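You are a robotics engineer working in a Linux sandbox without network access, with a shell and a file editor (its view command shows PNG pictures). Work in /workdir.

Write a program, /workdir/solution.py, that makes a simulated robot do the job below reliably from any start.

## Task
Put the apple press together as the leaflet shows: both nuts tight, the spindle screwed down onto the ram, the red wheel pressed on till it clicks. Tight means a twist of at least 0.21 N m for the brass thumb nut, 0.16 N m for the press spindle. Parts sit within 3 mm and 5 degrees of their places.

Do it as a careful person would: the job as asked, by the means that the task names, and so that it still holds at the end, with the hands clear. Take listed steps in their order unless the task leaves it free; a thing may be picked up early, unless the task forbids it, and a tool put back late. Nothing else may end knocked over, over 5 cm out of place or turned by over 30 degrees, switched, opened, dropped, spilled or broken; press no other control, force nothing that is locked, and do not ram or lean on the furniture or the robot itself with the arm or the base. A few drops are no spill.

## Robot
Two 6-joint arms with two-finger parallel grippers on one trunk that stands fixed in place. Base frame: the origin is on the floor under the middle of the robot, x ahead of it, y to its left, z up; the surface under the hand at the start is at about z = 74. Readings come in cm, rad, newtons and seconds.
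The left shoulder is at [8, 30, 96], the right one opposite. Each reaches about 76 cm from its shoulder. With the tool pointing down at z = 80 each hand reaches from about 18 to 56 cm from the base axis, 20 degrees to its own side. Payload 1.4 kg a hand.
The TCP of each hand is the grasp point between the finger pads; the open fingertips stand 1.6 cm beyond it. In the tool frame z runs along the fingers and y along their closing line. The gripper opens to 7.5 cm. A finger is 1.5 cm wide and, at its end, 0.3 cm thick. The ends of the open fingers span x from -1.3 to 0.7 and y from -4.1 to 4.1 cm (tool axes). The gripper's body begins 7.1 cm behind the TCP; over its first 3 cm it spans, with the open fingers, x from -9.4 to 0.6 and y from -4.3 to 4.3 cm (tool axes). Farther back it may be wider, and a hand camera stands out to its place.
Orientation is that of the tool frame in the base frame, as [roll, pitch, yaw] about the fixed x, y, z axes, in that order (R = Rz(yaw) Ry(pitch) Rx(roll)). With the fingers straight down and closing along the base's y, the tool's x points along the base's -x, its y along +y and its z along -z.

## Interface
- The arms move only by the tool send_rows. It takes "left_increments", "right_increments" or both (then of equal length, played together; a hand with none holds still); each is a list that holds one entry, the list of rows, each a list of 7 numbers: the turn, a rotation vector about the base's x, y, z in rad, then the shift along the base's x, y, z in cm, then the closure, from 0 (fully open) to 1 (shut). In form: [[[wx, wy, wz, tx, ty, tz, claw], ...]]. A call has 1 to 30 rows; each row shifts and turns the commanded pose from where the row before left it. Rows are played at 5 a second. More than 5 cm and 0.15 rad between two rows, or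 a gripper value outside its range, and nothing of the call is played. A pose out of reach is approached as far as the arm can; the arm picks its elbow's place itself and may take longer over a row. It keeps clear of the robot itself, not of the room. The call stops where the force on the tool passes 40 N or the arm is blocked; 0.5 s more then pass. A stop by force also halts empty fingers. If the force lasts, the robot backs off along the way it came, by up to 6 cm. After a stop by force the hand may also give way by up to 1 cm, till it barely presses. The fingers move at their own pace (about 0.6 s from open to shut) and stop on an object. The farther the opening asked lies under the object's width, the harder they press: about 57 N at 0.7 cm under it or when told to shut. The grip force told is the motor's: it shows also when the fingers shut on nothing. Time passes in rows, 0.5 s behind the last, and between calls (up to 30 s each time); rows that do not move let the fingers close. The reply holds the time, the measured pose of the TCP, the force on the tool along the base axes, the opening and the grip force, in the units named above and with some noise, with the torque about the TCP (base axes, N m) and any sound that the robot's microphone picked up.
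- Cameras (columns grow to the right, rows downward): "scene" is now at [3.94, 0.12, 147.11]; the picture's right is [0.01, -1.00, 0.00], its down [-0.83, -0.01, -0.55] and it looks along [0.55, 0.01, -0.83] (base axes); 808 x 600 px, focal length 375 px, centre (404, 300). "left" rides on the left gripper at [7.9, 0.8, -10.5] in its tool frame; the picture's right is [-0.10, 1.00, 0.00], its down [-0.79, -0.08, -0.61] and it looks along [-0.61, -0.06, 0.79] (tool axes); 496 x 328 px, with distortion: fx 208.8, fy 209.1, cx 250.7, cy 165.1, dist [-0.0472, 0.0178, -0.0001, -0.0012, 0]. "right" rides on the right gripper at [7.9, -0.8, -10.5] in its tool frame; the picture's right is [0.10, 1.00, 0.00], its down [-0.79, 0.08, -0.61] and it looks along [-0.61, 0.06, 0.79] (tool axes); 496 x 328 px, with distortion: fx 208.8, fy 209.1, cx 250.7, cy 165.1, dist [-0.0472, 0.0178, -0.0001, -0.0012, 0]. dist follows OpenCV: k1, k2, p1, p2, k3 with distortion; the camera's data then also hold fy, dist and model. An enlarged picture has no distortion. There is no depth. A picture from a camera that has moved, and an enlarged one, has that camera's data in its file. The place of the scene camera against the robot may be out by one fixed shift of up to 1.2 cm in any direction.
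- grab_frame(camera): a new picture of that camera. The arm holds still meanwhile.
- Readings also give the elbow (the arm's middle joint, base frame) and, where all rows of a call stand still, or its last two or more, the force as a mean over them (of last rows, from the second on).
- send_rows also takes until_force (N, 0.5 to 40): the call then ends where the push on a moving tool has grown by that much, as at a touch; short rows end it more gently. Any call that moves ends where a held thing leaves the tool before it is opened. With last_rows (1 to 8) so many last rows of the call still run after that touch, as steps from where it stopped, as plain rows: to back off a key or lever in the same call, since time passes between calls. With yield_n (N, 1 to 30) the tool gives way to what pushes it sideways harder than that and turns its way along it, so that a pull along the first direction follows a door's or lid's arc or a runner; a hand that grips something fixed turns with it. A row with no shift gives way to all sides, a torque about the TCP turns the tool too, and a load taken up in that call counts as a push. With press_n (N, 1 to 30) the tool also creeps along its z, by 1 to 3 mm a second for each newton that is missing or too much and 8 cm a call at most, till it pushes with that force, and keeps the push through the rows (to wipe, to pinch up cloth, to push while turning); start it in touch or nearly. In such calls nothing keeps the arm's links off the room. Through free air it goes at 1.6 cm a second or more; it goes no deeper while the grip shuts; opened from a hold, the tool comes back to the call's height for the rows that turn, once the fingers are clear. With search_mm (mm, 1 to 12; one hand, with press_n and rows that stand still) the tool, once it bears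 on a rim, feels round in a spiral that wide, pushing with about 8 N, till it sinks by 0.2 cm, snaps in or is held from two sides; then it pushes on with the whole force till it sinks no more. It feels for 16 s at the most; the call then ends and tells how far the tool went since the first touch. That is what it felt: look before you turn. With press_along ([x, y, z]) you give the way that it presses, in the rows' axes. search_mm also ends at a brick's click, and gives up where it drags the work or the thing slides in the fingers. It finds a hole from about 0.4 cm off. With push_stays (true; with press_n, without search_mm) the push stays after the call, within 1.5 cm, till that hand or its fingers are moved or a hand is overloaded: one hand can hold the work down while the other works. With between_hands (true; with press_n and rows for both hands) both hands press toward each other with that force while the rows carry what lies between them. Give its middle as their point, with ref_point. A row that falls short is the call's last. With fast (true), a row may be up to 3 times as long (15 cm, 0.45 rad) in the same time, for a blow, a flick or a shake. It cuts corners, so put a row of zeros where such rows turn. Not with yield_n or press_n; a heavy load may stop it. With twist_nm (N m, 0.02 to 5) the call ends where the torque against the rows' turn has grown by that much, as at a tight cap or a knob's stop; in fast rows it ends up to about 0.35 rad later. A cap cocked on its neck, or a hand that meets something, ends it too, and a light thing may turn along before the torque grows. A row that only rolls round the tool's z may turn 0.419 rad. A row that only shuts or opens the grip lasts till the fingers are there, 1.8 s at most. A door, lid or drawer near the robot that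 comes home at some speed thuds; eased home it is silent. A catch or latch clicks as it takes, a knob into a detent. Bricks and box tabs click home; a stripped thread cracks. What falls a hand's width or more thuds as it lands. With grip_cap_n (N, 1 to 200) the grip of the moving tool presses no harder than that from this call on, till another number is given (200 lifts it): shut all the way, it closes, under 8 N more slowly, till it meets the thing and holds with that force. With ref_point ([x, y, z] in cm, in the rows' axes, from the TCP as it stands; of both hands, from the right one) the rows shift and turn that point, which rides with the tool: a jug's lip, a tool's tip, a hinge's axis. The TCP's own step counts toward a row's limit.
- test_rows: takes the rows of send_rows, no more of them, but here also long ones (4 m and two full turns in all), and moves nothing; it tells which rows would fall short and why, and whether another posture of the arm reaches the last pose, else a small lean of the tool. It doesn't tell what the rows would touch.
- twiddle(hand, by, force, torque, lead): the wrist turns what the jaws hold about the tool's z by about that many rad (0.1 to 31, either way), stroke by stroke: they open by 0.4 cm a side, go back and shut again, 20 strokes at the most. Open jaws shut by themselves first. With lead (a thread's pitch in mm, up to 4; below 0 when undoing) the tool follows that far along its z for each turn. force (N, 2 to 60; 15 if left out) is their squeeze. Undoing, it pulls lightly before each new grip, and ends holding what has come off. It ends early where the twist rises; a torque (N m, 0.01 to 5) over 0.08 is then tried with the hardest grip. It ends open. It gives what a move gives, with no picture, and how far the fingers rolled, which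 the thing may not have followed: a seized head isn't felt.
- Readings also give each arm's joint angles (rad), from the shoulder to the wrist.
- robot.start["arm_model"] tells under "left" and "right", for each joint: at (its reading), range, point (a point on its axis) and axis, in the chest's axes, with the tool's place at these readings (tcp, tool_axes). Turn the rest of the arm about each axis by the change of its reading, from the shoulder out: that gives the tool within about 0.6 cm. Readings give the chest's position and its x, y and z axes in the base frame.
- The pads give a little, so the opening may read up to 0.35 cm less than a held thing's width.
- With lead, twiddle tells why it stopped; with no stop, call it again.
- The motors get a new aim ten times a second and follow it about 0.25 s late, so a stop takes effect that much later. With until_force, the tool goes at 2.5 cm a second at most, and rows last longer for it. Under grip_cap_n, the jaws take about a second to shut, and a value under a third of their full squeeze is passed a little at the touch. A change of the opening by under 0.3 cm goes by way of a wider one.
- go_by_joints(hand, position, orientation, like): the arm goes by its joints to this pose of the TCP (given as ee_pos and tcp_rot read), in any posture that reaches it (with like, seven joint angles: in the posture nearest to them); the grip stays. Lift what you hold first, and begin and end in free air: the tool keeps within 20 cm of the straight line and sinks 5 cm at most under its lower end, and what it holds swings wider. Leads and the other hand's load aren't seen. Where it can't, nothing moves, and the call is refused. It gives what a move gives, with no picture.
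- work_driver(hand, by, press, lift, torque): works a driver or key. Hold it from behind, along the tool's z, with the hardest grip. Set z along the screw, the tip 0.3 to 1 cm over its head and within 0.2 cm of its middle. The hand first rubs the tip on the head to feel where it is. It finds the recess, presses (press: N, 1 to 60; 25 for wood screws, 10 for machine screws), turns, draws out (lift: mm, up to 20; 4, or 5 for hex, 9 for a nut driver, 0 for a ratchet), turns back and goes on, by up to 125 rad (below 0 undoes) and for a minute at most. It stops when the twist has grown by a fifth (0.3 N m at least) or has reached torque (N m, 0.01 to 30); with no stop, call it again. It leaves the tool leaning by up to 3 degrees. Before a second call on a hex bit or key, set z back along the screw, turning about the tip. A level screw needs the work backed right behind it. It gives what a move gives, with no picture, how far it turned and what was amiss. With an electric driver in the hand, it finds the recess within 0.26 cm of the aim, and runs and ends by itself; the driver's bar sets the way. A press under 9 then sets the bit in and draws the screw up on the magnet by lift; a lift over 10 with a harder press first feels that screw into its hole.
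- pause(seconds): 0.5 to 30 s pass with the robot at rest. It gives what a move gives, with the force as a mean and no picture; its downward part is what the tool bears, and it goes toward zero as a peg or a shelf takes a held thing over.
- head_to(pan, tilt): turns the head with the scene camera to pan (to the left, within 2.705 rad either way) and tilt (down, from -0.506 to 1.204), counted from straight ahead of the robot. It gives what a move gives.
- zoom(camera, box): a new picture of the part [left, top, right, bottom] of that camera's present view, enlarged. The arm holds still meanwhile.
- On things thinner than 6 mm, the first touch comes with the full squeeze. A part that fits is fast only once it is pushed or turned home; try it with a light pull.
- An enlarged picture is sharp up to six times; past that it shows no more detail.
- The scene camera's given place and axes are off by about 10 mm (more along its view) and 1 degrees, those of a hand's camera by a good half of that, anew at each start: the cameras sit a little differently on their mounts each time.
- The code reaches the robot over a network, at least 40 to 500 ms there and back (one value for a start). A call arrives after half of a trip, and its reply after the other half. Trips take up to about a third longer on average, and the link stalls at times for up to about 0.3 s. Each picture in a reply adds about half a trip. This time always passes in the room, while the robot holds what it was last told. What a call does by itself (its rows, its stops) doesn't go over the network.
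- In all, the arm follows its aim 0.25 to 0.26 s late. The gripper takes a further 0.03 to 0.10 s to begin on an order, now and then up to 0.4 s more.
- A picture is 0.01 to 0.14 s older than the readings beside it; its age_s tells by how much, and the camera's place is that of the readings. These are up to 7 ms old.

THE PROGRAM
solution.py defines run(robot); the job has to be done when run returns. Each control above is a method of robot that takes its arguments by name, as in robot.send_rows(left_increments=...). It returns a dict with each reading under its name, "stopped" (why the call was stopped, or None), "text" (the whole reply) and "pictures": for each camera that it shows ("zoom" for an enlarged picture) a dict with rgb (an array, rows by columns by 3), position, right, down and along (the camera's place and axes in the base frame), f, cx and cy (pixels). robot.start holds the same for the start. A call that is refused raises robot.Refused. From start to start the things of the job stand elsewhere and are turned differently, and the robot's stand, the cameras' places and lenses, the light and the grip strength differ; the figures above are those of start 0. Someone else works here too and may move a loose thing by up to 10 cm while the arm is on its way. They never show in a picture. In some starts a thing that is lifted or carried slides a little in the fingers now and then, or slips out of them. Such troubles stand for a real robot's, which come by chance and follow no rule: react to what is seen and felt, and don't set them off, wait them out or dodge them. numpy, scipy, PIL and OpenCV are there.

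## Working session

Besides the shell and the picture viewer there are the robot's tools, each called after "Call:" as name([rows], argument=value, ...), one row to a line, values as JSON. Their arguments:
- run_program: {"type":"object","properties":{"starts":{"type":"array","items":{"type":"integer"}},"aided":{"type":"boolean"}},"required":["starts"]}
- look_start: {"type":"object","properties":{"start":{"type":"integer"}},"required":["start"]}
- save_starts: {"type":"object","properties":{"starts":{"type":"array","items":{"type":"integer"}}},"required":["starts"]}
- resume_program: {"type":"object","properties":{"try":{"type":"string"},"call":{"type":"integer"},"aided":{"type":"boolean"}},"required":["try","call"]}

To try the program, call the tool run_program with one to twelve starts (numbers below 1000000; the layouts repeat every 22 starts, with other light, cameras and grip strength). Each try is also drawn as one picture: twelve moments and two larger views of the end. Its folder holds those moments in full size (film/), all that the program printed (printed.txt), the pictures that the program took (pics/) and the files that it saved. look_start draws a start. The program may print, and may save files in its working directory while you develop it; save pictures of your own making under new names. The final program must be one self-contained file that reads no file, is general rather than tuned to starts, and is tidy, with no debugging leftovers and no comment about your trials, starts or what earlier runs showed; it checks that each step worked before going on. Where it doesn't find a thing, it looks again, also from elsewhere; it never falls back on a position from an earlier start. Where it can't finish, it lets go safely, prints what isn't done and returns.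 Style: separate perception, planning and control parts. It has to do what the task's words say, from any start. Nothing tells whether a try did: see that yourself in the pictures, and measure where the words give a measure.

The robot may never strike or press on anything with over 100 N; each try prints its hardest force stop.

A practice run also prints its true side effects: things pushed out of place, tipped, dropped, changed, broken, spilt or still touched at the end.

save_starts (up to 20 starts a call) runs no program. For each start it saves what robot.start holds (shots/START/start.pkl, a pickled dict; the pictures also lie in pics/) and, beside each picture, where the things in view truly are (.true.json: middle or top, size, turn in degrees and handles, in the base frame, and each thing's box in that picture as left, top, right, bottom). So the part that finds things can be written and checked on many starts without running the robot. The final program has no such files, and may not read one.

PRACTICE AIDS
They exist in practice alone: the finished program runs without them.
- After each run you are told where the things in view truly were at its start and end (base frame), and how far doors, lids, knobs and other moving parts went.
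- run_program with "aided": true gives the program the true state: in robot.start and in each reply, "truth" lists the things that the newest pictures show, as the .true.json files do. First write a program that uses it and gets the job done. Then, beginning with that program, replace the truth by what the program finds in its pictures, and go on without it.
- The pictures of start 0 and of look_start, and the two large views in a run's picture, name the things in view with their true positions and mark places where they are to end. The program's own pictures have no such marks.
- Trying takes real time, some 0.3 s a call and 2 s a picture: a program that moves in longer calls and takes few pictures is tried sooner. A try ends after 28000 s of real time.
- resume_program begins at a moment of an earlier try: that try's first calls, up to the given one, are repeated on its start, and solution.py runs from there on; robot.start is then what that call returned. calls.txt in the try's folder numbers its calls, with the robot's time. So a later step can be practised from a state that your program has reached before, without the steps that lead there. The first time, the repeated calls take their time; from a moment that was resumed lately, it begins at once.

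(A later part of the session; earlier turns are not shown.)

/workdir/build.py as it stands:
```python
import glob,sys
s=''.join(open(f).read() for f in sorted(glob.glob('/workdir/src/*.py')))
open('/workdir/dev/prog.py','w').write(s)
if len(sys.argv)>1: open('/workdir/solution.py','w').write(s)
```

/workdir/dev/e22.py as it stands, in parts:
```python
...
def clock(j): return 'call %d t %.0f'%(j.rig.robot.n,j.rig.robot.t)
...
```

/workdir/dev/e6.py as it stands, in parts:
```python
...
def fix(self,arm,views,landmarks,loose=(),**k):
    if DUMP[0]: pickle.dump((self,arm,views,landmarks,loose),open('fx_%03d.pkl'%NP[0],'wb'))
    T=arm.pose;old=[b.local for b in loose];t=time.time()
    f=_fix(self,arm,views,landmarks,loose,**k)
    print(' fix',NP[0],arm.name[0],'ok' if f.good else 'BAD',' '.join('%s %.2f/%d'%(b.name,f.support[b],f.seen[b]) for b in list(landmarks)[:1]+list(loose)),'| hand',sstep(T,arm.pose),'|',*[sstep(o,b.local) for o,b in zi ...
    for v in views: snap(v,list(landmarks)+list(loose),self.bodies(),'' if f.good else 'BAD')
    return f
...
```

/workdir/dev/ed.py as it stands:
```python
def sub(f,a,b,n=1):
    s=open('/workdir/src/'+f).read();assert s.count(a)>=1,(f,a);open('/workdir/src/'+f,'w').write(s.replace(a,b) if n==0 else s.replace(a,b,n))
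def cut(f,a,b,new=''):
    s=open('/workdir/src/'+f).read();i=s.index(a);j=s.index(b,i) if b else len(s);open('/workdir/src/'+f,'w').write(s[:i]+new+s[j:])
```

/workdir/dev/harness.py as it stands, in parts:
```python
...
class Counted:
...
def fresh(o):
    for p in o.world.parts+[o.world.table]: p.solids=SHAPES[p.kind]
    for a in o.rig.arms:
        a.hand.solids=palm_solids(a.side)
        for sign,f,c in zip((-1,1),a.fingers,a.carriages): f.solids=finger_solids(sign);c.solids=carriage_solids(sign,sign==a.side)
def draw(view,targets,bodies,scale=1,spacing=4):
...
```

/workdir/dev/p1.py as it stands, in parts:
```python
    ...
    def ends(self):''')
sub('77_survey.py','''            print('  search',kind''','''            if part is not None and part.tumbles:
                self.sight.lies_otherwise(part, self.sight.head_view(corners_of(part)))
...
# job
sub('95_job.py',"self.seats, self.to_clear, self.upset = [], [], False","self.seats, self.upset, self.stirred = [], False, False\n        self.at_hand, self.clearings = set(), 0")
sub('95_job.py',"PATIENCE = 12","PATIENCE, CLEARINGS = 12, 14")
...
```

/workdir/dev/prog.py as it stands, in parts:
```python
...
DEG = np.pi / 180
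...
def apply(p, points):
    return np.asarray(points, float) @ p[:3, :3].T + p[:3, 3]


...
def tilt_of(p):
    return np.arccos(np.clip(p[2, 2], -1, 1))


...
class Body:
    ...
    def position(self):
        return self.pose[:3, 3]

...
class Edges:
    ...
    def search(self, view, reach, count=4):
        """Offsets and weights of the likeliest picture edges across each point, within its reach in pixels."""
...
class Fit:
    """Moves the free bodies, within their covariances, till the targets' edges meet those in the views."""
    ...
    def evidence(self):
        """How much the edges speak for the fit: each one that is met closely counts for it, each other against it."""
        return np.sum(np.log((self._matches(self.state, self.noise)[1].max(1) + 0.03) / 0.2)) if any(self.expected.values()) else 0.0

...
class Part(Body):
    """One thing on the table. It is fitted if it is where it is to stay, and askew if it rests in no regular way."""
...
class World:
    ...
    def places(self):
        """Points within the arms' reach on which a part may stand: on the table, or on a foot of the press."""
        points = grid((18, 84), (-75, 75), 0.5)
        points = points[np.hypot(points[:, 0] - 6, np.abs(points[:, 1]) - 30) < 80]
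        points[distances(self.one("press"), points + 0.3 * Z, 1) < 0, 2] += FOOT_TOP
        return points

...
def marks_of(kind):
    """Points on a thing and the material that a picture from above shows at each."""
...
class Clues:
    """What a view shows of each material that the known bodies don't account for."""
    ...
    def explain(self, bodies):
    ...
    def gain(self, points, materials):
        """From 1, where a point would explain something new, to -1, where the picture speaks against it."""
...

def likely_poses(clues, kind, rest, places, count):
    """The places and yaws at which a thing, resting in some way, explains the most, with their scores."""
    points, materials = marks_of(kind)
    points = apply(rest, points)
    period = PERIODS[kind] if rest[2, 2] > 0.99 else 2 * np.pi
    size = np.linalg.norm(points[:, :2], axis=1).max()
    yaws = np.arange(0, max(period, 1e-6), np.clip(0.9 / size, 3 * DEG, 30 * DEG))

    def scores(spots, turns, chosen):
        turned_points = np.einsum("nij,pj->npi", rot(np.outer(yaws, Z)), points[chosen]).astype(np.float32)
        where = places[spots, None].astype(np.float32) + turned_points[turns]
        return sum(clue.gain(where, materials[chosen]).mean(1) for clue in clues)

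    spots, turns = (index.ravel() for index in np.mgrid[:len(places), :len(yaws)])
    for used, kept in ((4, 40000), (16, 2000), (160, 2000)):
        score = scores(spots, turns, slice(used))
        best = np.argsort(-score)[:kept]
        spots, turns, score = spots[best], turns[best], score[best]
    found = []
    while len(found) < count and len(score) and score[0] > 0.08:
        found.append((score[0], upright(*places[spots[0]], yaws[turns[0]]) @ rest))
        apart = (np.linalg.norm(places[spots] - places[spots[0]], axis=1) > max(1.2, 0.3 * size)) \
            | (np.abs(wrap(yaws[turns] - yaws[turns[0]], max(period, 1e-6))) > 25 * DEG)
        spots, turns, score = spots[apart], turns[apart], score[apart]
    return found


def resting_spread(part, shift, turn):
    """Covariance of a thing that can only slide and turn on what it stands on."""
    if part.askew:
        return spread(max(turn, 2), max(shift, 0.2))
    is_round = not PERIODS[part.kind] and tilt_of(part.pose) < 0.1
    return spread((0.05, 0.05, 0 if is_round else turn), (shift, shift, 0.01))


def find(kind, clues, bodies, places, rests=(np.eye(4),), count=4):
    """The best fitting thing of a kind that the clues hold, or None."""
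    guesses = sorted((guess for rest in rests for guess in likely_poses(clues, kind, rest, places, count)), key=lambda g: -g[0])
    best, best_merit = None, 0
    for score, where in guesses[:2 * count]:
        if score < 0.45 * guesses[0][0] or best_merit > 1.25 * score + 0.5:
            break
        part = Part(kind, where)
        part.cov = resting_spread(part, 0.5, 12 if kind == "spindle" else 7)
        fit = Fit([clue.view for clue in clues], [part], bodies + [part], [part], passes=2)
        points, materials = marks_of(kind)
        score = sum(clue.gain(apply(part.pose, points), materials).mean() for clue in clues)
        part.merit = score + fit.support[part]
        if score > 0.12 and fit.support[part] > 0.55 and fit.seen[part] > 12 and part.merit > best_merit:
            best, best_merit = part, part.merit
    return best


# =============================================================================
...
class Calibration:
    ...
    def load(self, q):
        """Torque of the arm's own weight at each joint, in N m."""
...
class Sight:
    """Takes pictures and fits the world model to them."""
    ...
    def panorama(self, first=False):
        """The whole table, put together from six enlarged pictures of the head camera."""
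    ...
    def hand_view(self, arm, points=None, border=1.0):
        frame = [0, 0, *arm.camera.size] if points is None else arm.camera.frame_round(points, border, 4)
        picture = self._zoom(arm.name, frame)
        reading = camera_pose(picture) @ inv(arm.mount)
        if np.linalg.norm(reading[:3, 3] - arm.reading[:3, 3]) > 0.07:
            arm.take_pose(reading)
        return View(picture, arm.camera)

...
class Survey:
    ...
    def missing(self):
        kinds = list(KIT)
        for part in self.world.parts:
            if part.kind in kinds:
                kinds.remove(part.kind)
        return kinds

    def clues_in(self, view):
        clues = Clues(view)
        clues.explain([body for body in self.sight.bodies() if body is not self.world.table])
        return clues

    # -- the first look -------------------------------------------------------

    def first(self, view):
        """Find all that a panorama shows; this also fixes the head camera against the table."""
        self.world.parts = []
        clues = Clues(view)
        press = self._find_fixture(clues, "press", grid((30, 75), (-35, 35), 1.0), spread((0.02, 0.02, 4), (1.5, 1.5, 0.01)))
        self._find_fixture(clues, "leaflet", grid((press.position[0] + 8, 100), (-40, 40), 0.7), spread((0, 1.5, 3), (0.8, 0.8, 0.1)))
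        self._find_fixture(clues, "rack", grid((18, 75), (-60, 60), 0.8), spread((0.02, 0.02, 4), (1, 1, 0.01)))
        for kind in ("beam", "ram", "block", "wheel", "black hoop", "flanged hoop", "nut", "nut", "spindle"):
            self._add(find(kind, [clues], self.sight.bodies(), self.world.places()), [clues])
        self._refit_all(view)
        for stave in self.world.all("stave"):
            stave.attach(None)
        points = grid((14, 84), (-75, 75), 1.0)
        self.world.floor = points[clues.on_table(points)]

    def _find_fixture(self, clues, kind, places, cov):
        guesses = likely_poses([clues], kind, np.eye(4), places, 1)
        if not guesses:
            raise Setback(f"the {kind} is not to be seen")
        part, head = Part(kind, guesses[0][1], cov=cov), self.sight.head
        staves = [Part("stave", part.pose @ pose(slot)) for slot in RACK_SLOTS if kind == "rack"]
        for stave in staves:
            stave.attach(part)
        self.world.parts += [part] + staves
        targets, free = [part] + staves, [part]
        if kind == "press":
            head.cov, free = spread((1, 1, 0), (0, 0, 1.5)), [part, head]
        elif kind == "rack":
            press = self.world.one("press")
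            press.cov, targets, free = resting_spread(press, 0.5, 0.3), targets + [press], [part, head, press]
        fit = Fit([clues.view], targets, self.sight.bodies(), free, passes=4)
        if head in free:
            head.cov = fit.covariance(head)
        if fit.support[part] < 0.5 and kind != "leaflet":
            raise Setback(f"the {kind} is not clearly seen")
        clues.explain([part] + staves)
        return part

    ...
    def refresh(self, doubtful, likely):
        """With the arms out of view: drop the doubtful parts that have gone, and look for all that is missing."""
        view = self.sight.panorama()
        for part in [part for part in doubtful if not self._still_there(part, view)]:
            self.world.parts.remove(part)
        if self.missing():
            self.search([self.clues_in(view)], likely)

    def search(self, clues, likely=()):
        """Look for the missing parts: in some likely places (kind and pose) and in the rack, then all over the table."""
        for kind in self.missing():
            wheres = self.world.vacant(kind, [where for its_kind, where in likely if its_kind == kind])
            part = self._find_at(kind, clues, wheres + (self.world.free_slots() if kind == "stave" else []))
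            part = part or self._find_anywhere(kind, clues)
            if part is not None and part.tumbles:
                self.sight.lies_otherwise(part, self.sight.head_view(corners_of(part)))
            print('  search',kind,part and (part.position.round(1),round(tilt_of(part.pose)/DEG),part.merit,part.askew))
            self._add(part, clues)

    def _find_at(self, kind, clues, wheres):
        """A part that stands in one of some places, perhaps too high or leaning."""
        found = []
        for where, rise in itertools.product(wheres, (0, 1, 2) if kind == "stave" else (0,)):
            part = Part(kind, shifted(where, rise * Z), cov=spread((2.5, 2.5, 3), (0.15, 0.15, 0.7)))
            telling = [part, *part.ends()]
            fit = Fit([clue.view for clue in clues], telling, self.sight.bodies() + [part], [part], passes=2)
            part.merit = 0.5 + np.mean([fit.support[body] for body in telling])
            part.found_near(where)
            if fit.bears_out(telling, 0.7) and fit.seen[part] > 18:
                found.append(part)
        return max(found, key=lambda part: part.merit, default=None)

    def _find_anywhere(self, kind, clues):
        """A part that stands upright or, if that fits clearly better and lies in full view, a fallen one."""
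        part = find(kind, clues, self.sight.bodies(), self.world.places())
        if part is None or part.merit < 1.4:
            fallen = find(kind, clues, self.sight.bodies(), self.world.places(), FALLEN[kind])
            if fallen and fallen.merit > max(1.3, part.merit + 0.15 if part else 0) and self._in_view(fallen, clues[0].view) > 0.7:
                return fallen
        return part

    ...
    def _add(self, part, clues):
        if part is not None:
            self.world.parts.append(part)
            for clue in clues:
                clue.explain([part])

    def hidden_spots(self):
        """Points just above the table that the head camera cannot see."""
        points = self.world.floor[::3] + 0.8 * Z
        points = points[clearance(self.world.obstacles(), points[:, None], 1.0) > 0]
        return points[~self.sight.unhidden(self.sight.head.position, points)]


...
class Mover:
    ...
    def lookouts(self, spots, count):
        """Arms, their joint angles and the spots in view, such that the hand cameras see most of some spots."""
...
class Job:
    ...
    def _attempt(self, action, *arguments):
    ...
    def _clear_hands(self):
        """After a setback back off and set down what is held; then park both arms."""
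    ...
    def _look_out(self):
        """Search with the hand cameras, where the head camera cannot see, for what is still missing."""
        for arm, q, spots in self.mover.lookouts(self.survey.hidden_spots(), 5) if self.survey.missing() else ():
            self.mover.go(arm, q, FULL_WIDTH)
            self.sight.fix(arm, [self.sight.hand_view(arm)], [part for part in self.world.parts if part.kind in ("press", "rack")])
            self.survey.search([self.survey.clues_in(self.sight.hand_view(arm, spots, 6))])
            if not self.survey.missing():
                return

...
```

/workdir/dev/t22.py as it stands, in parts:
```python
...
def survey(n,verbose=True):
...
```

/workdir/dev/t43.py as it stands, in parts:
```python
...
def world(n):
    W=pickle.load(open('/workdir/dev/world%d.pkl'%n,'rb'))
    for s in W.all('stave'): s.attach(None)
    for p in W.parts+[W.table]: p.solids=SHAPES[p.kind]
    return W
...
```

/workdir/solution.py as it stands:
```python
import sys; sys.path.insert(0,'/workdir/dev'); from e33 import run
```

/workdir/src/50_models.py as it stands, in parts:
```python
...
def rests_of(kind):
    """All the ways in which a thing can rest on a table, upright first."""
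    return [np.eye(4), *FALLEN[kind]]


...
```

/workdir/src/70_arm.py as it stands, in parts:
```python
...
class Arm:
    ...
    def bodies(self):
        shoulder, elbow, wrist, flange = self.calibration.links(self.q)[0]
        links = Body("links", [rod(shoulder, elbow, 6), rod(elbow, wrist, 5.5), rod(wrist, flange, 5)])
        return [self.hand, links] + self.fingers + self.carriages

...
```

```bash
cd /workdir/dev; cat > e34.py <<'EOF'
from e22 import *
def run(robot):
    j=Job(Counted(robot));j._look_out=lambda:None
    ok=any(j._attempt(j._get_ready,a) for a in j.HEAD_AIMS);print('READY',ok,j.survey.missing())
    try:
        j._clear_hands();v=j.sight.panorama();pickle.dump((j,v),open('lo_pan.pkl','wb'))
        for k,(arm,q,spots) in enumerate(j.mover.lookouts(j.survey.hidden_spots(),8)):
            j.mover.go(arm,q,FULL_WIDTH)
            j.sight.fix(arm,[j.sight.hand_view(arm)],[p for p in j.world.parts if p.kind in('press','rack')])
            v=j.sight.hand_view(arm,spots,6);pickle.dump((j,v),open('lo_%d.pkl'%k,'wb'));cv2.imwrite('lo_%d.jpg'%k,draw(v,[],[]))
    except Exception: print(traceback.format_exc())
    print('END',clock(j))
EOF
cd ..; echo "import sys; sys.path.insert(0,'/workdir/dev'); from e34 import run" > solution.py; cat mont.py; sed -n '/^class Body/,/^def /p' src/20_solids.py src/10_geometry.py
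```

```text
import sys, cv2, numpy as np
def mont(files,out,cols=2,crop=None,scale=1.0,label=True):
    ims=[]
    for f in files:
        im=cv2.imread(f) if isinstance(f,str) else f.copy()
        if crop: im=im[crop[1]:crop[3],crop[0]:crop[2]]
        if scale!=1: im=cv2.resize(im,None,fx=scale,fy=scale,interpolation=cv2.INTER_CUBIC if scale>1 else cv2.INTER_AREA)
        im=np.ascontiguousarray(im)
        if label and isinstance(f,str): cv2.putText(im,'/'.join(f.split('/')[-3:]).replace('/pics','').replace('.png',''),(3,14),0,0.45,(0,255,255),1)
        ims.append(im)
    h=max(i.shape[0] for i in ims); w=max(i.shape[1] for i in ims)
    rows=(len(ims)+cols-1)//cols
    M=np.zeros((h*rows,w*cols,3),np.uint8)
    for k,i in enumerate(ims):
        M[k//cols*h:k//cols*h+i.shape[0],k%cols*w:k%cols*w+i.shape[1]]=i
    cv2.imwrite(out,M)
if __name__=='__main__':
    mont(sys.argv[4:],sys.argv[1],int(sys.argv[2]),scale=float(sys.argv[3]))
class Body:
    """A rigid thing: its solids, its pose in its parent's frame and the covariance of that pose."""

    def __init__(self, name, solids, local=None, parent=None, cov=None):
        self.name, self.solids, self.parent = name, solids, parent
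        self.local = np.eye(4) if local is None else local
        self.cov = cov

    @property
    def pose(self):
        return self.local if self.parent is None else self.parent.pose @ self.local

    @property
    def position(self):
        return self.pose[:3, 3]

    def bounds(self):
        """Middle and half sizes of a box along the base's axes that holds the body."""
        low, high = np.min([s.low for s in self.solids], 0), np.max([s.high for s in self.solids], 0)
        return apply(self.pose, (low + high) / 2), np.abs(self.pose[:3, :3]) @ (high - low) / 2

    def lineage(self):
        return [self] + (self.parent.lineage() if self.parent else [])

    def attach(self, parent):
        """Hand the body over to another parent without moving it."""
        where = self.pose
        self.parent = parent
        self.local = where if parent is None else inv(parent.pose) @ where


def corners_of(body):
```

Call:
run_program(starts=[6,28,50])

```text
start 6: the program ran to its end; ended at 95 s after 42 calls; force stops 0; side effects: none; picture: runs/054_start6/film.png
truly, at the start (base frame, cm): oak stave middle [34.3, 28.3, 79.6], turned -90.0 degrees; oak stave middle [34.3, 24.1, 79.6], turned -90.0 degrees; oak stave middle [34.3, 19.9, 79.6], turned -90.0 degrees; oak stave middle [34.3, 15.7, 79.6], turned -90.0 degrees; oak stave middle [39.5, 28.3, 79.6], turned -90.0 degrees; oak stave middle [39.5, 24.1, 79.6], turned -90.0 degrees; oak stave middle [39.5, 19.9, 79.6], turned -90.0 degrees; oak stave middle [39.5, 15.7, 79.6], turned -90.0 degrees; oak stave middle [44.7, 28.3, 79.6], turned -90.0 degrees; oak stave middle [44.7, 24.1, 79.6], turned -90.0 degrees; oak stave middle [44.7, 19.9, 79.6], turned -90.0 degrees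; oak stave middle [44.7, 15.7, 79.6], turned -90.0 degrees; black hoop middle [62.2, 32.6, 74.8], turned 40.0 degrees; flanged hoop middle [68.3, -36.1, 74.8], turned 161.0 degrees; pressing ram middle [49.9, -27.0, 78.9], turned -99.0 degrees; cross beam middle [33.9, -33.9, 75.6], turned -91.0 degrees
truly, at the end (base frame, cm): oak stave middle [34.3, 28.3, 79.6], turned -90.0 degrees; oak stave middle [34.3, 24.1, 79.6], turned -90.0 degrees; oak stave middle [34.3, 19.9, 79.6], turned -90.0 degrees; oak stave middle [34.3, 15.7, 79.6], turned -90.0 degrees; oak stave middle [39.5, 28.3, 79.6], turned -90.0 degrees; oak stave middle [39.5, 24.1, 79.6], turned -90.0 degrees; oak stave middle [39.5, 19.9, 79.6], turned -90.0 degrees; oak stave middle [39.5, 15.7, 79.6], turned -90.0 degrees; oak stave middle [44.7, 28.3, 79.6], turned -90.0 degrees; oak stave middle [44.7, 24.1, 79.6], turned -90.0 degrees; oak stave middle [44.7, 19.9, 79.6], turned -90.0 degrees; oak stave middle [44.7, 15.7, 79.6], turned -90.0 degrees; black hoop middle [62.2, 32.6, 74.8], turned 40.0 degrees; flanged hoop middle [68.3, -36.1, 74.8], turned 161.0 degrees; pressing ram middle [49.9, -27.0, 78.9], turned -99.0 degrees; cross beam middle [33.9, -33.9, 75.6], turned -91.0 degrees

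start 28: the program ran to its end; ended at 101 s after 44 calls; force stops 0; side effects: none; picture: runs/054_start28/film.png
truly, at the start (base frame, cm): oak stave middle [34.3, 28.3, 79.6], turned -90.0 degrees; oak stave middle [34.3, 24.1, 79.6], turned -90.0 degrees; oak stave middle [34.3, 19.9, 79.6], turned -90.0 degrees; oak stave middle [34.3, 15.7, 79.6], turned -90.0 degrees; oak stave middle [39.5, 28.3, 79.6], turned -90.0 degrees; oak stave middle [39.5, 24.1, 79.6], turned -90.0 degrees; oak stave middle [39.5, 19.9, 79.6], turned -90.0 degrees; oak stave middle [39.5, 15.7, 79.6], turned -90.0 degrees; oak stave middle [44.7, 28.3, 79.6], turned -90.0 degrees; oak stave middle [44.7, 24.1, 79.6], turned -90.0 degrees; oak stave middle [44.7, 19.9, 79.6], turned -90.0 degrees; oak stave middle [44.7, 15.7, 79.6], turned -90.0 degrees; black hoop middle [62.2, 32.6, 74.8], turned 40.0 degrees; flanged hoop middle [68.3, -36.1, 74.8], turned 161.0 degrees; pressing ram middle [49.9, -27.0, 78.9], turned -99.0 degrees; cross beam middle [33.9, -33.9, 75.6], turned -91.0 degrees
truly, at the end (base frame, cm): oak stave middle [34.3, 28.3, 79.6], turned -90.0 degrees; oak stave middle [34.3, 24.1, 79.6], turned -90.0 degrees; oak stave middle [34.3, 19.9, 79.6], turned -90.0 degrees; oak stave middle [34.3, 15.7, 79.6], turned -90.0 degrees; oak stave middle [39.5, 28.3, 79.6], turned -90.0 degrees; oak stave middle [39.5, 24.1, 79.6], turned -90.0 degrees; oak stave middle [39.5, 19.9, 79.6], turned -90.0 degrees; oak stave middle [39.5, 15.7, 79.6], turned -90.0 degrees; oak stave middle [44.7, 28.3, 79.6], turned -90.0 degrees; oak stave middle [44.7, 24.1, 79.6], turned -90.0 degrees; oak stave middle [44.7, 19.9, 79.6], turned -90.0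 degrees; oak stave middle [44.7, 15.7, 79.6], turned -90.0 degrees; black hoop middle [62.2, 32.6, 74.8], turned 40.0 degrees; flanged hoop middle [68.3, -36.1, 74.8], turned 161.0 degrees; pressing ram middle [49.9, -27.0, 78.9], turned -99.0 degrees; cross beam middle [33.9, -33.9, 75.6], turned -91.0 degrees

start 50: the program ran to its end; ended at 89 s after 43 calls; force stops 0; side effects: none; picture: runs/054_start50/film.png
truly, at the start (base frame, cm): oak stave middle [34.3, 28.3, 79.6], turned -90.0 degrees; oak stave middle [34.3, 24.1, 79.6], turned -90.0 degrees; oak stave middle [34.3, 19.9, 79.6], turned -90.0 degrees; oak stave middle [34.3, 15.7, 79.6], turned -90.0 degrees; oak stave middle [39.5, 28.3, 79.6], turned -90.0 degrees; oak stave middle [39.5, 24.1, 79.6], turned -90.0 degrees; oak stave middle [39.5, 19.9, 79.6], turned -90.0 degrees; oak stave middle [39.5, 15.7, 79.6], turned -90.0 degrees; oak stave middle [44.7, 28.3, 79.6], turned -90.0 degrees; oak stave middle [44.7, 24.1, 79.6], turned -90.0 degrees; oak stave middle [44.7, 19.9, 79.6], turned -90.0 degrees; oak stave middle [44.7, 15.7, 79.6], turned -90.0 degrees; black hoop middle [62.2, 32.6, 74.8], turned 40.0 degrees; flanged hoop middle [68.3, -36.1, 74.8], turned 161.0 degrees; pressing ram middle [49.9, -27.0, 78.9], turned -99.0 degrees; cross beam middle [33.9, -33.9, 75.6], turned -91.0 degrees
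truly, at the end (base frame, cm): oak stave middle [34.3, 28.3, 79.6], turned -90.0 degrees; oak stave middle [34.3, 24.1, 79.6], turned -90.0 degrees; oak stave middle [34.3, 19.9, 79.6], turned -90.0 degrees; oak stave middle [34.3, 15.7, 79.6], turned -90.0 degrees; oak stave middle [39.5, 28.3, 79.6], turned -90.0 degrees; oak stave middle [39.5, 24.1, 79.6], turned -90.0 degrees; oak stave middle [39.5, 19.9, 79.6], turned -90.0 degrees; oak stave middle [39.5, 15.7, 79.6], turned -90.0 degrees; oak stave middle [44.7, 28.3, 79.6], turned -90.0 degrees; oak stave middle [44.7, 24.1, 79.6], turned -90.0 degrees; oak stave middle [44.7, 19.9, 79.6], turned -90.0 degrees; oak stave middle [44.7, 15.7, 79.6], turned -90.0 degrees; black hoop middle [62.2, 32.6, 74.8], turned 40.0 degrees; flanged hoop middle [68.3, -36.1, 74.8], turned 161.0 degrees; pressing ram middle [49.9, -27.0, 78.9], turned -99.0 degrees; cross beam middle [33.9, -33.9, 75.6], turned -91.0 degrees
```

```bash
cd /workdir; tail -n 14 runs/054_start6/log.txt | cut -c1-200; grep -h READY runs/054*/log.txt; ls runs/054_start6/lo*
```

```text
 fix 3 r ok press 0.89/317 | hand turn [-0.   0.1  0.1] shift [-0.11 -0.15 -0.07] | 0.1s
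 fix 4 l ok press 0.92/401 | hand turn [-1.3 -0.1  0.4] shift [-0.75 -1.11 -0.01] | 0.2s
 fix 5 l ok press 0.90/326 | hand turn [1.3 0.9 0.2] shift [ 0.15  0.23 -0.38] | 0.1s
 fix 6 l ok press 0.90/376 | hand turn [ 0.2 -0.1  0. ] shift [-0.11  0.13  0.05] | 0.1s
 fix 7 l ok press 0.87/299 | hand turn [ 0.2 -0.  -0.1] shift [-0.07  0.09 -0.07] | 0.2s
READY True ['nut', 'spindle']
 panorama 8
Traceback (most recent call last):
  File "/workdir/dev/e34.py", line 6, in run
    j._clear_hands();v=j.sight.panorama();pickle.dump((j,v),open('lo_pan.pkl','wb'))
                                          ~~~~~~~~~~~^^^^^^^^^^^^^^^^^^^^^^^^^^^^^^^
AttributeError: Can't get local object 'run.<locals>.<lambda>'

END call 42 t 94
READY True ['nut', 'spindle']
READY True ['nut', 'spindle']
READY True ['nut', 'spindle']
runs/054_start6/lo_pan.pkl
runs/054_start6/log.txt
```

```bash
cd /workdir/dev; sed -i 's/j=Job(Counted(robot));j._look_out=lambda:None/Job._look_out=lambda s:None;j=Job(Counted(robot))/' e34.py
```

```text
(no output)
```

Call:
run_program(starts=[6,28,50])

```text
start 6: the program ran to its end; ended at 179 s after 76 calls; force stops 0; side effects: none; picture: runs/055_start6/film.png
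truly, at the start (base frame, cm): oak stave middle [34.3, 28.3, 79.6], turned -90.0 degrees; oak stave middle [34.3, 24.1, 79.6], turned -90.0 degrees; oak stave middle [34.3, 19.9, 79.6], turned -90.0 degrees; oak stave middle [34.3, 15.7, 79.6], turned -90.0 degrees; oak stave middle [39.5, 28.3, 79.6], turned -90.0 degrees; oak stave middle [39.5, 24.1, 79.6], turned -90.0 degrees; oak stave middle [39.5, 19.9, 79.6], turned -90.0 degrees; oak stave middle [39.5, 15.7, 79.6], turned -90.0 degrees; oak stave middle [44.7, 28.3, 79.6], turned -90.0 degrees; oak stave middle [44.7, 24.1, 79.6], turned -90.0 degrees; oak stave middle [44.7, 19.9, 79.6], turned -90.0 degrees; oak stave middle [44.7, 15.7, 79.6], turned -90.0 degrees; black hoop middle [62.2, 32.6, 74.8], turned 40.0 degrees; flanged hoop middle [68.3, -36.1, 74.8], turned 161.0 degrees; pressing ram middle [49.9, -27.0, 78.9], turned -99.0 degrees; cross beam middle [33.9, -33.9, 75.6], turned -91.0 degrees
truly, at the end (base frame, cm): oak stave middle [34.3, 28.3, 79.6], turned -90.0 degrees; oak stave middle [34.3, 24.1, 79.6], turned -90.0 degrees; oak stave middle [34.3, 19.9, 79.6], turned -90.0 degrees; oak stave middle [34.3, 15.7, 79.6], turned -90.0 degrees; oak stave middle [39.5, 28.3, 79.6], turned -90.0 degrees; oak stave middle [39.5, 24.1, 79.6], turned -90.0 degrees; oak stave middle [39.5, 19.9, 79.6], turned -90.0 degrees; oak stave middle [39.5, 15.7, 79.6], turned -90.0 degrees; oak stave middle [44.7, 28.3, 79.6], turned -90.0 degrees; oak stave middle [44.7, 24.1, 79.6], turned -90.0 degrees; oak stave middle [44.7, 19.9, 79.6], turned -90.0 degrees; oak stave middle [44.7, 15.7, 79.6], turned -90.0 degrees; black hoop middle [62.2, 32.6, 74.8], turned 40.0 degrees; flanged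 hoop middle [68.3, -36.1, 74.8], turned 161.0 degrees; pressing ram middle [49.9, -27.0, 78.9], turned -99.0 degrees; cross beam middle [33.9, -33.9, 75.6], turned -91.0 degrees

start 28: the program ran to its end; ended at 180 s after 76 calls; force stops 0; side effects: none; picture: runs/055_start28/film.png
truly, at the start (base frame, cm): oak stave middle [34.3, 28.3, 79.6], turned -90.0 degrees; oak stave middle [34.3, 24.1, 79.6], turned -90.0 degrees; oak stave middle [34.3, 19.9, 79.6], turned -90.0 degrees; oak stave middle [34.3, 15.7, 79.6], turned -90.0 degrees; oak stave middle [39.5, 28.3, 79.6], turned -90.0 degrees; oak stave middle [39.5, 24.1, 79.6], turned -90.0 degrees; oak stave middle [39.5, 19.9, 79.6], turned -90.0 degrees; oak stave middle [39.5, 15.7, 79.6], turned -90.0 degrees; oak stave middle [44.7, 28.3, 79.6], turned -90.0 degrees; oak stave middle [44.7, 24.1, 79.6], turned -90.0 degrees; oak stave middle [44.7, 19.9, 79.6], turned -90.0 degrees; oak stave middle [44.7, 15.7, 79.6], turned -90.0 degrees; black hoop middle [62.2, 32.6, 74.8], turned 40.0 degrees; flanged hoop middle [68.3, -36.1, 74.8], turned 161.0 degrees; pressing ram middle [49.9, -27.0, 78.9], turned -99.0 degrees; cross beam middle [33.9, -33.9, 75.6], turned -91.0 degrees
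truly, at the end (base frame, cm): oak stave middle [34.3, 28.3, 79.6], turned -90.0 degrees; oak stave middle [34.3, 24.1, 79.6], turned -90.0 degrees; oak stave middle [34.3, 19.9, 79.6], turned -90.0 degrees; oak stave middle [34.3, 15.7, 79.6], turned -90.0 degrees; oak stave middle [39.5, 28.3, 79.6], turned -90.0 degrees; oak stave middle [39.5, 24.1, 79.6], turned -90.0 degrees; oak stave middle [39.5, 19.9, 79.6], turned -90.0 degrees; oak stave middle [39.5, 15.7, 79.6], turned -90.0 degrees; oak stave middle [44.7, 28.3, 79.6], turned -90.0 degrees; oak stave middle [44.7, 24.1, 79.6], turned -90.0 degrees; oak stave middle [44.7, 19.9, 79.6], turned -90.0 degrees; oak stave middle [44.7, 15.7, 79.6], turned -90.0 degrees; black hoop middle [62.2, 32.6, 74.8], turned 40.0 degrees; flanged hoop middle [68.3, -36.1, 74.8], turned 161.0 degrees; pressing ram middle [49.9, -27.0, 78.9], turned -99.0 degrees; cross beam middle [33.9, -33.9, 75.6], turned -91.0 degrees

start 50: the program ran to its end; ended at 164 s after 75 calls; force stops 0; side effects: none; picture: runs/055_start50/film.png
truly, at the start (base frame, cm): oak stave middle [34.3, 28.3, 79.6], turned -90.0 degrees; oak stave middle [34.3, 24.1, 79.6], turned -90.0 degrees; oak stave middle [34.3, 19.9, 79.6], turned -90.0 degrees; oak stave middle [34.3, 15.7, 79.6], turned -90.0 degrees; oak stave middle [39.5, 28.3, 79.6], turned -90.0 degrees; oak stave middle [39.5, 24.1, 79.6], turned -90.0 degrees; oak stave middle [39.5, 19.9, 79.6], turned -90.0 degrees; oak stave middle [39.5, 15.7, 79.6], turned -90.0 degrees; oak stave middle [44.7, 28.3, 79.6], turned -90.0 degrees; oak stave middle [44.7, 24.1, 79.6], turned -90.0 degrees; oak stave middle [44.7, 19.9, 79.6], turned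 -90.0 degrees; oak stave middle [44.7, 15.7, 79.6], turned -90.0 degrees; black hoop middle [62.2, 32.6, 74.8], turned 40.0 degrees; flanged hoop middle [68.3, -36.1, 74.8], turned 161.0 degrees; pressing ram middle [49.9, -27.0, 78.9], turned -99.0 degrees; cross beam middle [33.9, -33.9, 75.6], turned -91.0 degrees
truly, at the end (base frame, cm): oak stave middle [34.3, 28.3, 79.6], turned -90.0 degrees; oak stave middle [34.3, 24.1, 79.6], turned -90.0 degrees; oak stave middle [34.3, 19.9, 79.6], turned -90.0 degrees; oak stave middle [34.3, 15.7, 79.6], turned -90.0 degrees; oak stave middle [39.5, 28.3, 79.6], turned -90.0 degrees; oak stave middle [39.5, 24.1, 79.6], turned -90.0 degrees; oak stave middle [39.5, 19.9, 79.6], turned -90.0 degrees; oak stave middle [39.5, 15.7, 79.6], turned -90.0 degrees; oak stave middle [44.7, 28.3, 79.6], turned -90.0 degrees; oak stave middle [44.7, 24.1, 79.6], turned -90.0 degrees; oak stave middle [44.7, 19.9, 79.6], turned -90.0 degrees; oak stave middle [44.7, 15.7, 79.6], turned -90.0 degrees; black hoop middle [62.2, 32.6, 74.8], turned 40.0 degrees; flanged hoop middle [68.3, -36.1, 74.8], turned 161.0 degrees; pressing ram middle [49.9, -27.0, 78.9], turned -99.0 degrees; cross beam middle [33.9, -33.9, 75.6], turned -91.0 degrees
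```

```bash
cd /workdir; tail -n 10 runs/055_start6/log.txt | cut -c1-200; python3 mont.py v/a.png 3 0.55 runs/055_start6/lo_?.jpg
```

```text
 panorama 8
 fix 8 l ok press 0.88/116 | hand turn [-0.1  0.1  0.1] shift [-0.08 -0.1  -0.03] | 0.1s
 fix 9 r ok press 0.88/274 | hand turn [0.1 0.  0.1] shift [-0.   -0.04  0.1 ] | 0.1s
 fix 10 l ok press 0.79/31 | hand turn [-0.2 -0.1  0. ] shift [ 0.1  -0.09  0.04] | 0.1s
 fix 11 l ok press 0.90/274 | hand turn [ 0.1 -0.1  0. ] shift [-0.02 -0.02  0.02] | 0.1s
 fix 12 r ok press 0.77/243 | hand turn [ 0.  -0.   0.1] shift [ 0.05 -0.01  0.01] | 0.1s
 fix 13 l ok press 0.87/116 | hand turn [-0.   0.   0.1] shift [-0.07  0.01  0.01] | 0.1s
 fix 14 r ok press 0.90/276 | hand turn [ 0.1 -0.1  0. ] shift [-0.02 -0.01  0.08] | 0.1s
 fix 15 l ok press 0.89/272 | hand turn [ 0.  -0.1 -0. ] shift [-0.01 -0.01 -0.02] | 0.1s
END call 76 t 179
```

View /workdir/v/a.png

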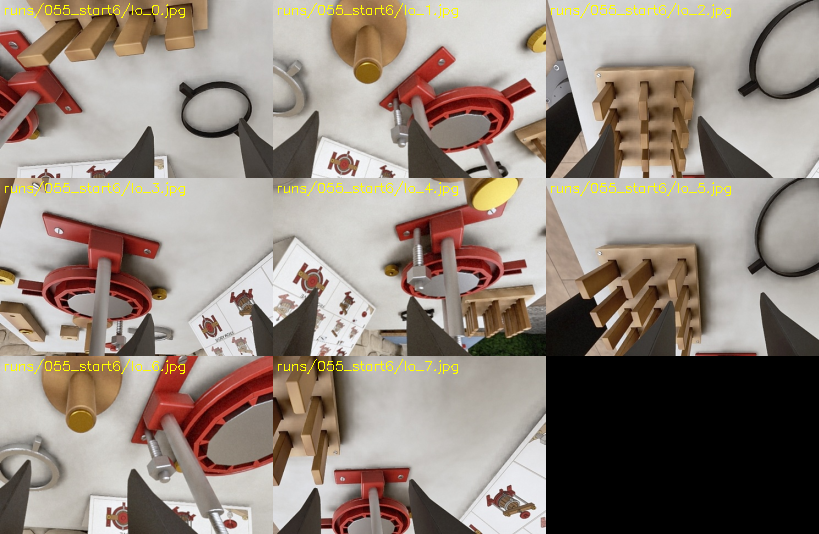

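```bash
cd /workdir/dev; cat > t82.py <<'EOF'
from e22 import *
def keep(sight,view):
    view.camera=copy.copy(view.camera);view.camera.local,view.camera.parent=view.camera.pose,None
def loadv(run,k):
    j,v=pickle.load(open('/workdir/runs/%s/lo_%s.pkl'%(run,k),'rb'));fresh(j);return j,v
if __name__=='__main__':
  for run in ('055_start6','055_start28','055_start50'):
    JS=[loadv(run,k) for k in ['pan',*range(8)]];C=[j.survey.clues_in(v) for j,v in JS]
    for n in (1,2,4,5):
      j,v=JS[n];print(run,'view',n-1)
      for kind in('nut','spindle'):
        for rest in rests_of(kind):
          for clues in ([C[n]],C[:n+1]):
            g=likely_poses(clues,kind,rest,j.world.places(),1)
            for s,w in g:
                p=Part(kind,w);p.cov=resting_spread(p,0.5,12);f=Fit([v],[p],j.sight.bodies()+[p],[p],passes=2);P,M=marks_of(kind)
                if f.support[p]>.5 or rest[2,2]>.99: print('   ',kind,round(tilt_of(rest)/DEG),len(clues),'%.2f'%s,p.position.round(1),'sup %.2f/%d ev %.0f'%(f.support[p],f.seen[p],f.evidence()),np.array([c.gain(apply(p.pose,P),M).mean() for c in C[:n+1]]))
EOF
python3 t82.py
```

```text
055_start6 view 0
    nut 0 1 0.36 [61.7 -6.8 74. ] sup 0.92/11 ev 9 [0.08 0.35]
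    nut 0 2 0.38 [61.7 -6.8 74. ] sup 0.92/11 ev 9 [0.08 0.35]
    nut 40 1 0.53 [61.3 -6.5 74.6] sup 0.73/8 ev -7 [0.11 0.44]
    nut 40 2 0.70 [61.3 -6.5 74.6] sup 0.73/8 ev -7 [0.11 0.44]
    nut 90 1 0.68 [62.6 -5.7 75.5] sup 0.60/6 ev -5 [0.03 0.03]
    nut 90 2 0.68 [60.3 -5.7 75.5] sup 0.89/8 ev -3 [-0.    0.62]
    nut 180 1 0.37 [62.3 -7.4 75.7] sup 0.62/8 ev -0 [0.02 0.38]
    nut 180 2 0.39 [62.3 -7.5 75.7] sup 0.79/11 ev 5 [0.01 0.38]
    spindle 0 1 0.19 [80.  20.9 74. ] sup 0.36/5 ev -18 [-0.65  0.11]
    spindle 0 2 0.15 [ 61.5 -37.5  74. ] sup 0.00/0 ev 0 [0.15 0.  ]
055_start6 view 1
    nut 0 3 0.29 [61. -5. 74.] sup 0.00/0 ev 0 [ 0.    0.3  -0.02]
    nut 40 1 0.08 [ 57.3 -12.3  74.6] sup 0.62/8 ev -10 [0.   0.   0.05]
    nut 90 1 0.13 [45.3 14.1 75.5] sup 0.86/12 ev -5 [-0.25  0.   -0.02]
    spindle 0 1 0.52 [ 55.4 -16.8  74.6] sup 0.84/51 ev 17 [0.13 0.   0.4 ]
    spindle 0 3 0.61 [ 55.4 -16.8  74.6] sup 0.82/50 ev 13 [0.12 0.   0.4 ]
    spindle 82 1 0.90 [66.4 -3.8 74.5] sup 0.52/25 ev -32 [-0.32 -0.15  0.79]
    spindle 82 3 0.63 [64.4 -7.  74.5] sup 0.65/32 ev -22 [-0.02 -0.01  0.54]
055_start6 view 3
    nut 0 1 0.90 [61.9 -6.9 74. ] sup 0.71/22 ev 10 [ 0.14  0.33 -0.43  0.    0.91]
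    nut 0 5 0.92 [61.4 -5.1 74. ] sup 0.46/16 ev -31 [-0.03  0.27 -0.08  0.    0.76]
    nut 90 5 1.39 [60.4 -6.1 75.5] sup 0.54/20 ev -29 [-0.01  0.64 -0.14  0.    0.81]
    nut 180 1 0.91 [62.2 -7.8 75.7] sup 0.73/27 ev -1 [ 0.01  0.28 -0.64  0.    0.85]
    nut 180 5 0.69 [62.2 -7.8 75.7] sup 0.76/28 ev 9 [ 0.01  0.31 -0.66  0.    0.91]
    spindle 0 1 0.16 [ 54.9 -13.6  74. ] sup 0.51/19 ev -32 [-0.52  0.   -0.08  0.    0.09]
    spindle 0 5 0.58 [ 55.2 -17.4  74.6] sup 0.95/40 ev 29 [ 0.03  0.    0.37  0.   -0.  ]
055_start6 view 4
    nut 0 1 0.95 [61.9 -7.1 74. ] sup 0.81/26 ev 12 [ 0.16  0.33 -0.44  0.    0.87  0.94]
    nut 0 6 1.71 [61.9 -7.1 74. ] sup 0.81/26 ev 11 [ 0.16  0.33 -0.44  0.    0.87  0.93]
    nut 90 1 0.89 [60.7 -9.3 75.5] sup 0.69/27 ev -18 [-0.16 -0.   -0.56  0.    0.19  0.87]
    nut 180 1 0.98 [62.1 -6.4 75.7] sup 0.82/31 ev 7 [ 0.    0.12 -0.43  0.    0.51  0.95]
    nut 180 6 1.61 [62.1 -6.5 75.7] sup 0.81/30 ev -3 [-0.    0.2  -0.47  0.    0.61  0.96]
    spindle 0 1 0.49 [ 55.4 -17.8  74.6] sup 0.34/27 ev -86 [-0.    0.    0.37  0.   -0.    0.46]
    spindle 0 6 0.99 [ 55.3 -16.7  74.6] sup 0.80/65 ev 9 [0.11 0.   0.37 0.   0.01 0.38]
055_start28 view 0
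    nut 0 2 0.10 [62.2 -6.4 74. ] sup 0.20/1 ev -5 [0.07 0.04]
    nut 90 2 0.13 [60.9 -6.1 75.5] sup 1.00/3 ev 2 [0.03 0.03]
    spindle 0 2 0.11 [ 55.9 -16.   74.6] sup 1.00/9 ev 7 [ 0.08 -0.02]
055_start28 view 1
    nut 0 1 0.98 [62.4 -6.1 74. ] sup 0.82/28 ev 15 [0.14 0.02 0.99]
    nut 0 3 1.06 [62.4 -6.1 74. ] sup 0.82/28 ev 15 [0.14 0.02 0.99]
    nut 40 1 1.00 [62.  -7.  74.6] sup 0.65/17 ev -20 [0.05 0.02 0.99]
    nut 40 3 1.06 [61.7 -6.5 74.6] sup 0.72/23 ev -15 [0.13 0.07 0.9 ]
    nut 90 1 0.89 [61.6 -6.3 75.5] sup 0.75/24 ev -3 [-0.16 -0.05  0.87]
    nut 180 1 1.00 [62.6 -5.3 75.7] sup 0.78/31 ev 6 [0.02 0.   1.  ]
    nut 180 3 1.02 [62.6 -5.3 75.7] sup 0.78/31 ev 6 [0.02 0.   1.  ]
    spindle 0 1 0.57 [ 55.7 -15.7  74.6] sup 0.70/54 ev -12 [0.05 0.02 0.51]
    spindle 0 3 0.57 [ 55.7 -15.6  74.6] sup 0.81/66 ev 8 [ 0.05 -0.01  0.49]
055_start28 view 3
    nut 0 5 1.28 [62.5 -6.  74. ] sup 0.00/0 ev 0 [0.08 0.02 0.93 0.26 0.  ]
    spindle 0 5 0.57 [ 56.  -16.   74.6] sup 0.00/0 ev 0 [ 0.08 -0.01  0.5   0.    0.  ]
055_start28 view 4
    nut 0 1 0.84 [62.3 -5.7 74. ] sup 0.82/23 ev 14 [0.08 0.02 0.78 0.3  0.   0.88]
    nut 0 6 2.00 [62.3 -5.7 74. ] sup 0.82/23 ev 14 [0.08 0.02 0.82 0.3  0.   0.88]
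    nut 40 1 0.94 [61.  -4.7 74.6] sup 0.57/13 ev -16 [0.   0.   0.16 0.29 0.   0.88]
    nut 90 6 1.50 [61.2 -4.7 75.5] sup 0.51/18 ev -22 [-0.05 -0.04  0.29  0.17  0.    0.71]
    nut 180 1 0.89 [62.7 -6.6 75.7] sup 0.76/26 ev 1 [0.01 0.01 0.56 0.27 0.   0.86]
    nut 180 6 2.09 [62.7 -6.6 75.7] sup 0.76/26 ev 4 [ 0.02 -0.    0.56  0.28  0.    0.88]
    spindle 0 6 0.57 [ 55.7 -16.1  74.6] sup 1.00/11 ev 12 [ 0.05 -0.02  0.47  0.    0.   -0.  ]
055_start50 view 0
    nut 0 2 0.11 [62.5 -5.  74. ] sup 0.00/0 ev 0 [0.11 0.  ]
    spindle 0 2 0.11 [ 56.  -15.   74.6] sup 0.00/0 ev 0 [0.11 0.  ]
055_start50 view 1
    nut 0 1 1.00 [62.2 -5.2 74. ] sup 0.68/23 ev 6 [0.15 0.   0.98]
    nut 0 3 1.06 [62.2 -5.2 74. ] sup 0.68/23 ev 6 [0.15 0.   0.98]
    nut 40 1 1.00 [62.  -6.  74.6] sup 0.65/20 ev -14 [0.07 0.   0.95]
    nut 40 3 1.03 [61.6 -5.7 74.6] sup 0.78/25 ev -13 [0.13 0.   0.89]
    nut 90 1 0.91 [61.  -7.5 75.5] sup 0.63/24 ev -18 [-0.15 -0.    0.91]
    nut 90 3 0.93 [61.4 -5.6 75.5] sup 0.78/25 ev -2 [-0.16 -0.    0.84]
    nut 180 1 1.00 [62.4 -4.4 75.7] sup 0.68/26 ev -3 [0.02 0.   1.  ]
    nut 180 3 1.03 [62.4 -4.4 75.7] sup 0.68/26 ev -3 [0.02 0.   1.  ]
    spindle 0 1 0.52 [ 55.5 -15.7  74.6] sup 0.38/30 ev -73 [-0.02  0.    0.41]
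    spindle 0 3 0.52 [ 55.5 -14.7  74.6] sup 0.79/58 ev 8 [0.05 0.   0.45]
055_start50 view 3
    nut 0 5 0.63 [62.  -4.7 74. ] sup 0.05/1 ev -29 [ 0.07  0.    0.75  0.   -0.36]
    spindle 0 1 0.54 [ 55.7 -14.8  74.6] sup 0.93/57 ev 30 [0.1  0.   0.46 0.   0.51]
    spindle 0 5 1.06 [ 55.7 -14.8  74.6] sup 0.93/57 ev 30 [0.1  0.   0.46 0.   0.51]
    spindle 82 1 0.87 [66.6 -1.3 74.5] sup 0.51/21 ev -32 [-0.15 -0.1  -0.18  0.    0.33]
    spindle 82 5 1.18 [64.9 -5.5 74.5] sup 0.62/34 ev -37 [-0.17  0.    0.56  0.    0.77]
055_start50 view 4
    nut 0 1 0.21 [46.  18.1 74. ] sup 0.40/10 ev -29 [ 0.   -0.08 -0.02  0.03 -0.08  0.21]
    nut 0 6 0.63 [62. -5. 74.] sup 0.00/0 ev 0 [ 0.08  0.    0.95  0.   -0.4   0.  ]
    nut 90 1 0.82 [45.9 18.6 75.5] sup 0.69/25 ev -10 [-0.12 -0.47 -0.01 -0.3  -0.56  0.19]
    spindle 0 1 0.22 [49.3 20.4 74. ] sup 0.19/18 ev -141 [-0.69 -0.75  0.   -0.52 -0.28 -0.28]
    spindle 0 6 1.06 [ 56.  -15.   74.6] sup 0.00/0 ev 0 [0.11 0.   0.41 0.   0.54 0.  ]
```

```bash
cd /workdir/dev; cat > p4.py <<'EOF'
from ed import *
cut('57_search.py','def find(kind',None,'''def find(kind, clues, bodies, places, rests=(np.eye(4),), count=4):
    """The best fitting thing of a kind that the clues hold, or None. In a near view its edges have to fit closely."""
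    guesses = sorted((guess for rest in rests for guess in likely_poses(clues, kind, rest, places, count)), key=lambda g: -g[0])
    best, best_merit, near = None, 0, clues.view.camera.parent is not None
    for score, where in guesses[:2 * count]:
        if score < 0.45 * guesses[0][0] or best_merit > 1.25 * score + 0.5:
            break
        part = Part(kind, where)
        part.cov = resting_spread(part, 0.5, 12 if kind == "spindle" else 7)
        fit = Fit([clues.view], [part], bodies + [part], [part], passes=2 + near)
        points, materials = marks_of(kind)
        score = clues.gain(apply(part.pose, points), materials).mean()
        part.merit = score + fit.support[part]
        if score > 0.12 and fit.support[part] > 0.55 and fit.seen[part] > 12 and part.merit > best_merit \\
                and (not near or fit.evidence() > 2):
            best, best_merit = part, part.merit
    return best
''')
sub('57_search.py','return sum(clue.gain(where, materials[chosen]).mean(1) for clue in clues)','return clues.gain(where, materials[chosen]).mean(1)')
f='77_survey.py'
sub(f,'self._add(find(kind, [clues], self.sight.bodies(), self.world.places()), [clues])','self._add(find(kind, clues, self.sight.bodies(), self.world.places()), clues)')
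sub(f,'likely_poses([clues], kind','likely_poses(clues, kind')
sub(f,'self.search([self.clues_in(view)], likely)','self.search(view, likely)')
sub(f,'''    def search(self, clues, likely=()):
        """Look for the missing parts: in some likely places (kind and pose) and in the rack, then all over the table."""
''','''    def search(self, view, likely=()):
        """Look for the missing parts: in some likely places (kind and pose) and in the rack, then all over the table."""
        clues = Clues(view)
        clues.explain([body for body in self.sight.bodies() if body is not self.world.table])
''')
cut(f,'    def clues_in(','    # -- the first look')
sub(f,'self._find_at(kind, clues, wheres','self._find_at(kind, view, wheres')
sub(f,'def _find_at(self, kind, clues, wheres)','def _find_at(self, kind, view, wheres)')
sub(f,'Fit([clue.view for clue in clues], telling','Fit([view], telling')
sub(f,'clues[0].view','clues.view')
sub(f,'''            for clue in clues:
                clue.explain([part])''','''            clues.explain([part])''')
sub('95_job.py','self.survey.search([self.survey.clues_in(self.sight.hand_view(arm, spots, 6))])','self.survey.search(self.sight.hand_view(arm, spots, 6))')
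sub('95_job.py','self.survey.hidden_spots(), 5)','self.survey.hidden_spots(), 8)')
EOF
python3 p4.py; cd ..; python3 build.py; cd dev; cat > t83.py <<'EOF'
from t82 import *
import prog
Sight.lies_otherwise=lambda *a:False;Sight.head_view=lambda *a:None
K=prog.KIT;prog.print=lambda *a:None
for run in ('055_start6','055_start28','055_start50'):
    found=[]
    for k in range(8):
        j,v=loadv(run,k);W=j.world;n=len(W.parts);prog.KIT=K;t=time.time()
        j.survey.search(v);print(run,k,'%.1fs'%(time.time()-t),[(p.kind,p.position.round(1),round(tilt_of(p.pose)/DEG),'%.2f'%p.merit) for p in W.parts[n:]])
        found+=[p for p in W.parts[n:] if p.kind not in [q.kind for q in found]]
    for k in range(8):
        j,v=loadv(run,k);W=j.world;W.parts+=found;n=len(W.parts);prog.KIT=K+('nut','spindle','wheel','ram','beam','black hoop','flanged hoop','stave');t=time.time()
        j.survey.search(v)
        if W.parts[n:]: print('  GHOST',run,k,[(p.kind,p.position.round(1),round(tilt_of(p.pose)/DEG),'%.2f'%p.merit) for p in W.parts[n:]])
    pickle.dump(found,open('found_%s.pkl'%run,'wb'))
EOF
python3 t83.py
```

```text
055_start6 0 3.1s []
055_start6 1 2.8s [('spindle', array([ 55.4, -16.8,  74.6]), 0, '1.27')]
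055_start6 2 2.9s []
055_start6 3 1.8s [('nut', array([61.9, -6.9, 74. ]), 0, '1.59')]
055_start6 4 1.8s [('nut', array([61.9, -7.1, 74. ]), 0, '1.74'), ('spindle', array([ 55.3, -16.7,  74.6]), 0, '1.13')]
055_start6 5 3.0s []
055_start6 6 1.8s [('spindle', array([ 55.4, -16.9,  74.6]), 0, '1.42')]
055_start6 7 3.1s []
055_start28 0 2.6s []
055_start28 1 1.4s [('nut', array([62.4, -6.1, 74. ]), 0, '1.81'), ('spindle', array([ 55.7, -15.7,  74.6]), 0, '1.33')]
055_start28 2 3.1s []
055_start28 3 2.7s []
055_start28 4 1.7s [('nut', array([62.3, -5.7, 74. ]), 0, '1.68')]
055_start28 5 3.2s [('spindle', array([ 55.8, -15.8,  74.6]), 0, '1.23')]
055_start28 6 3.7s []
055_start28 7 0.5s [('nut', array([62.3, -6.2, 74. ]), 0, '1.74'), ('spindle', array([ 55.8, -15.5,  74.6]), 0, '1.49')]
055_start50 0 2.6s []
055_start50 1 1.4s [('nut', array([62.2, -5.2, 74. ]), 0, '1.68'), ('spindle', array([ 55.5, -14.7,  74.6]), 0, '1.22')]
055_start50 2 3.1s []
055_start50 3 1.3s [('spindle', array([ 55.7, -14.8,  74.6]), 0, '1.42')]
055_start50 4 3.0s []
055_start50 5 2.7s []
055_start50 6 3.1s [('spindle', array([ 55.6, -14.8,  74.6]), 0, '1.25')]
055_start50 7 1.3s [('nut', array([62.3, -5. , 74. ]), 0, '1.67')]
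```

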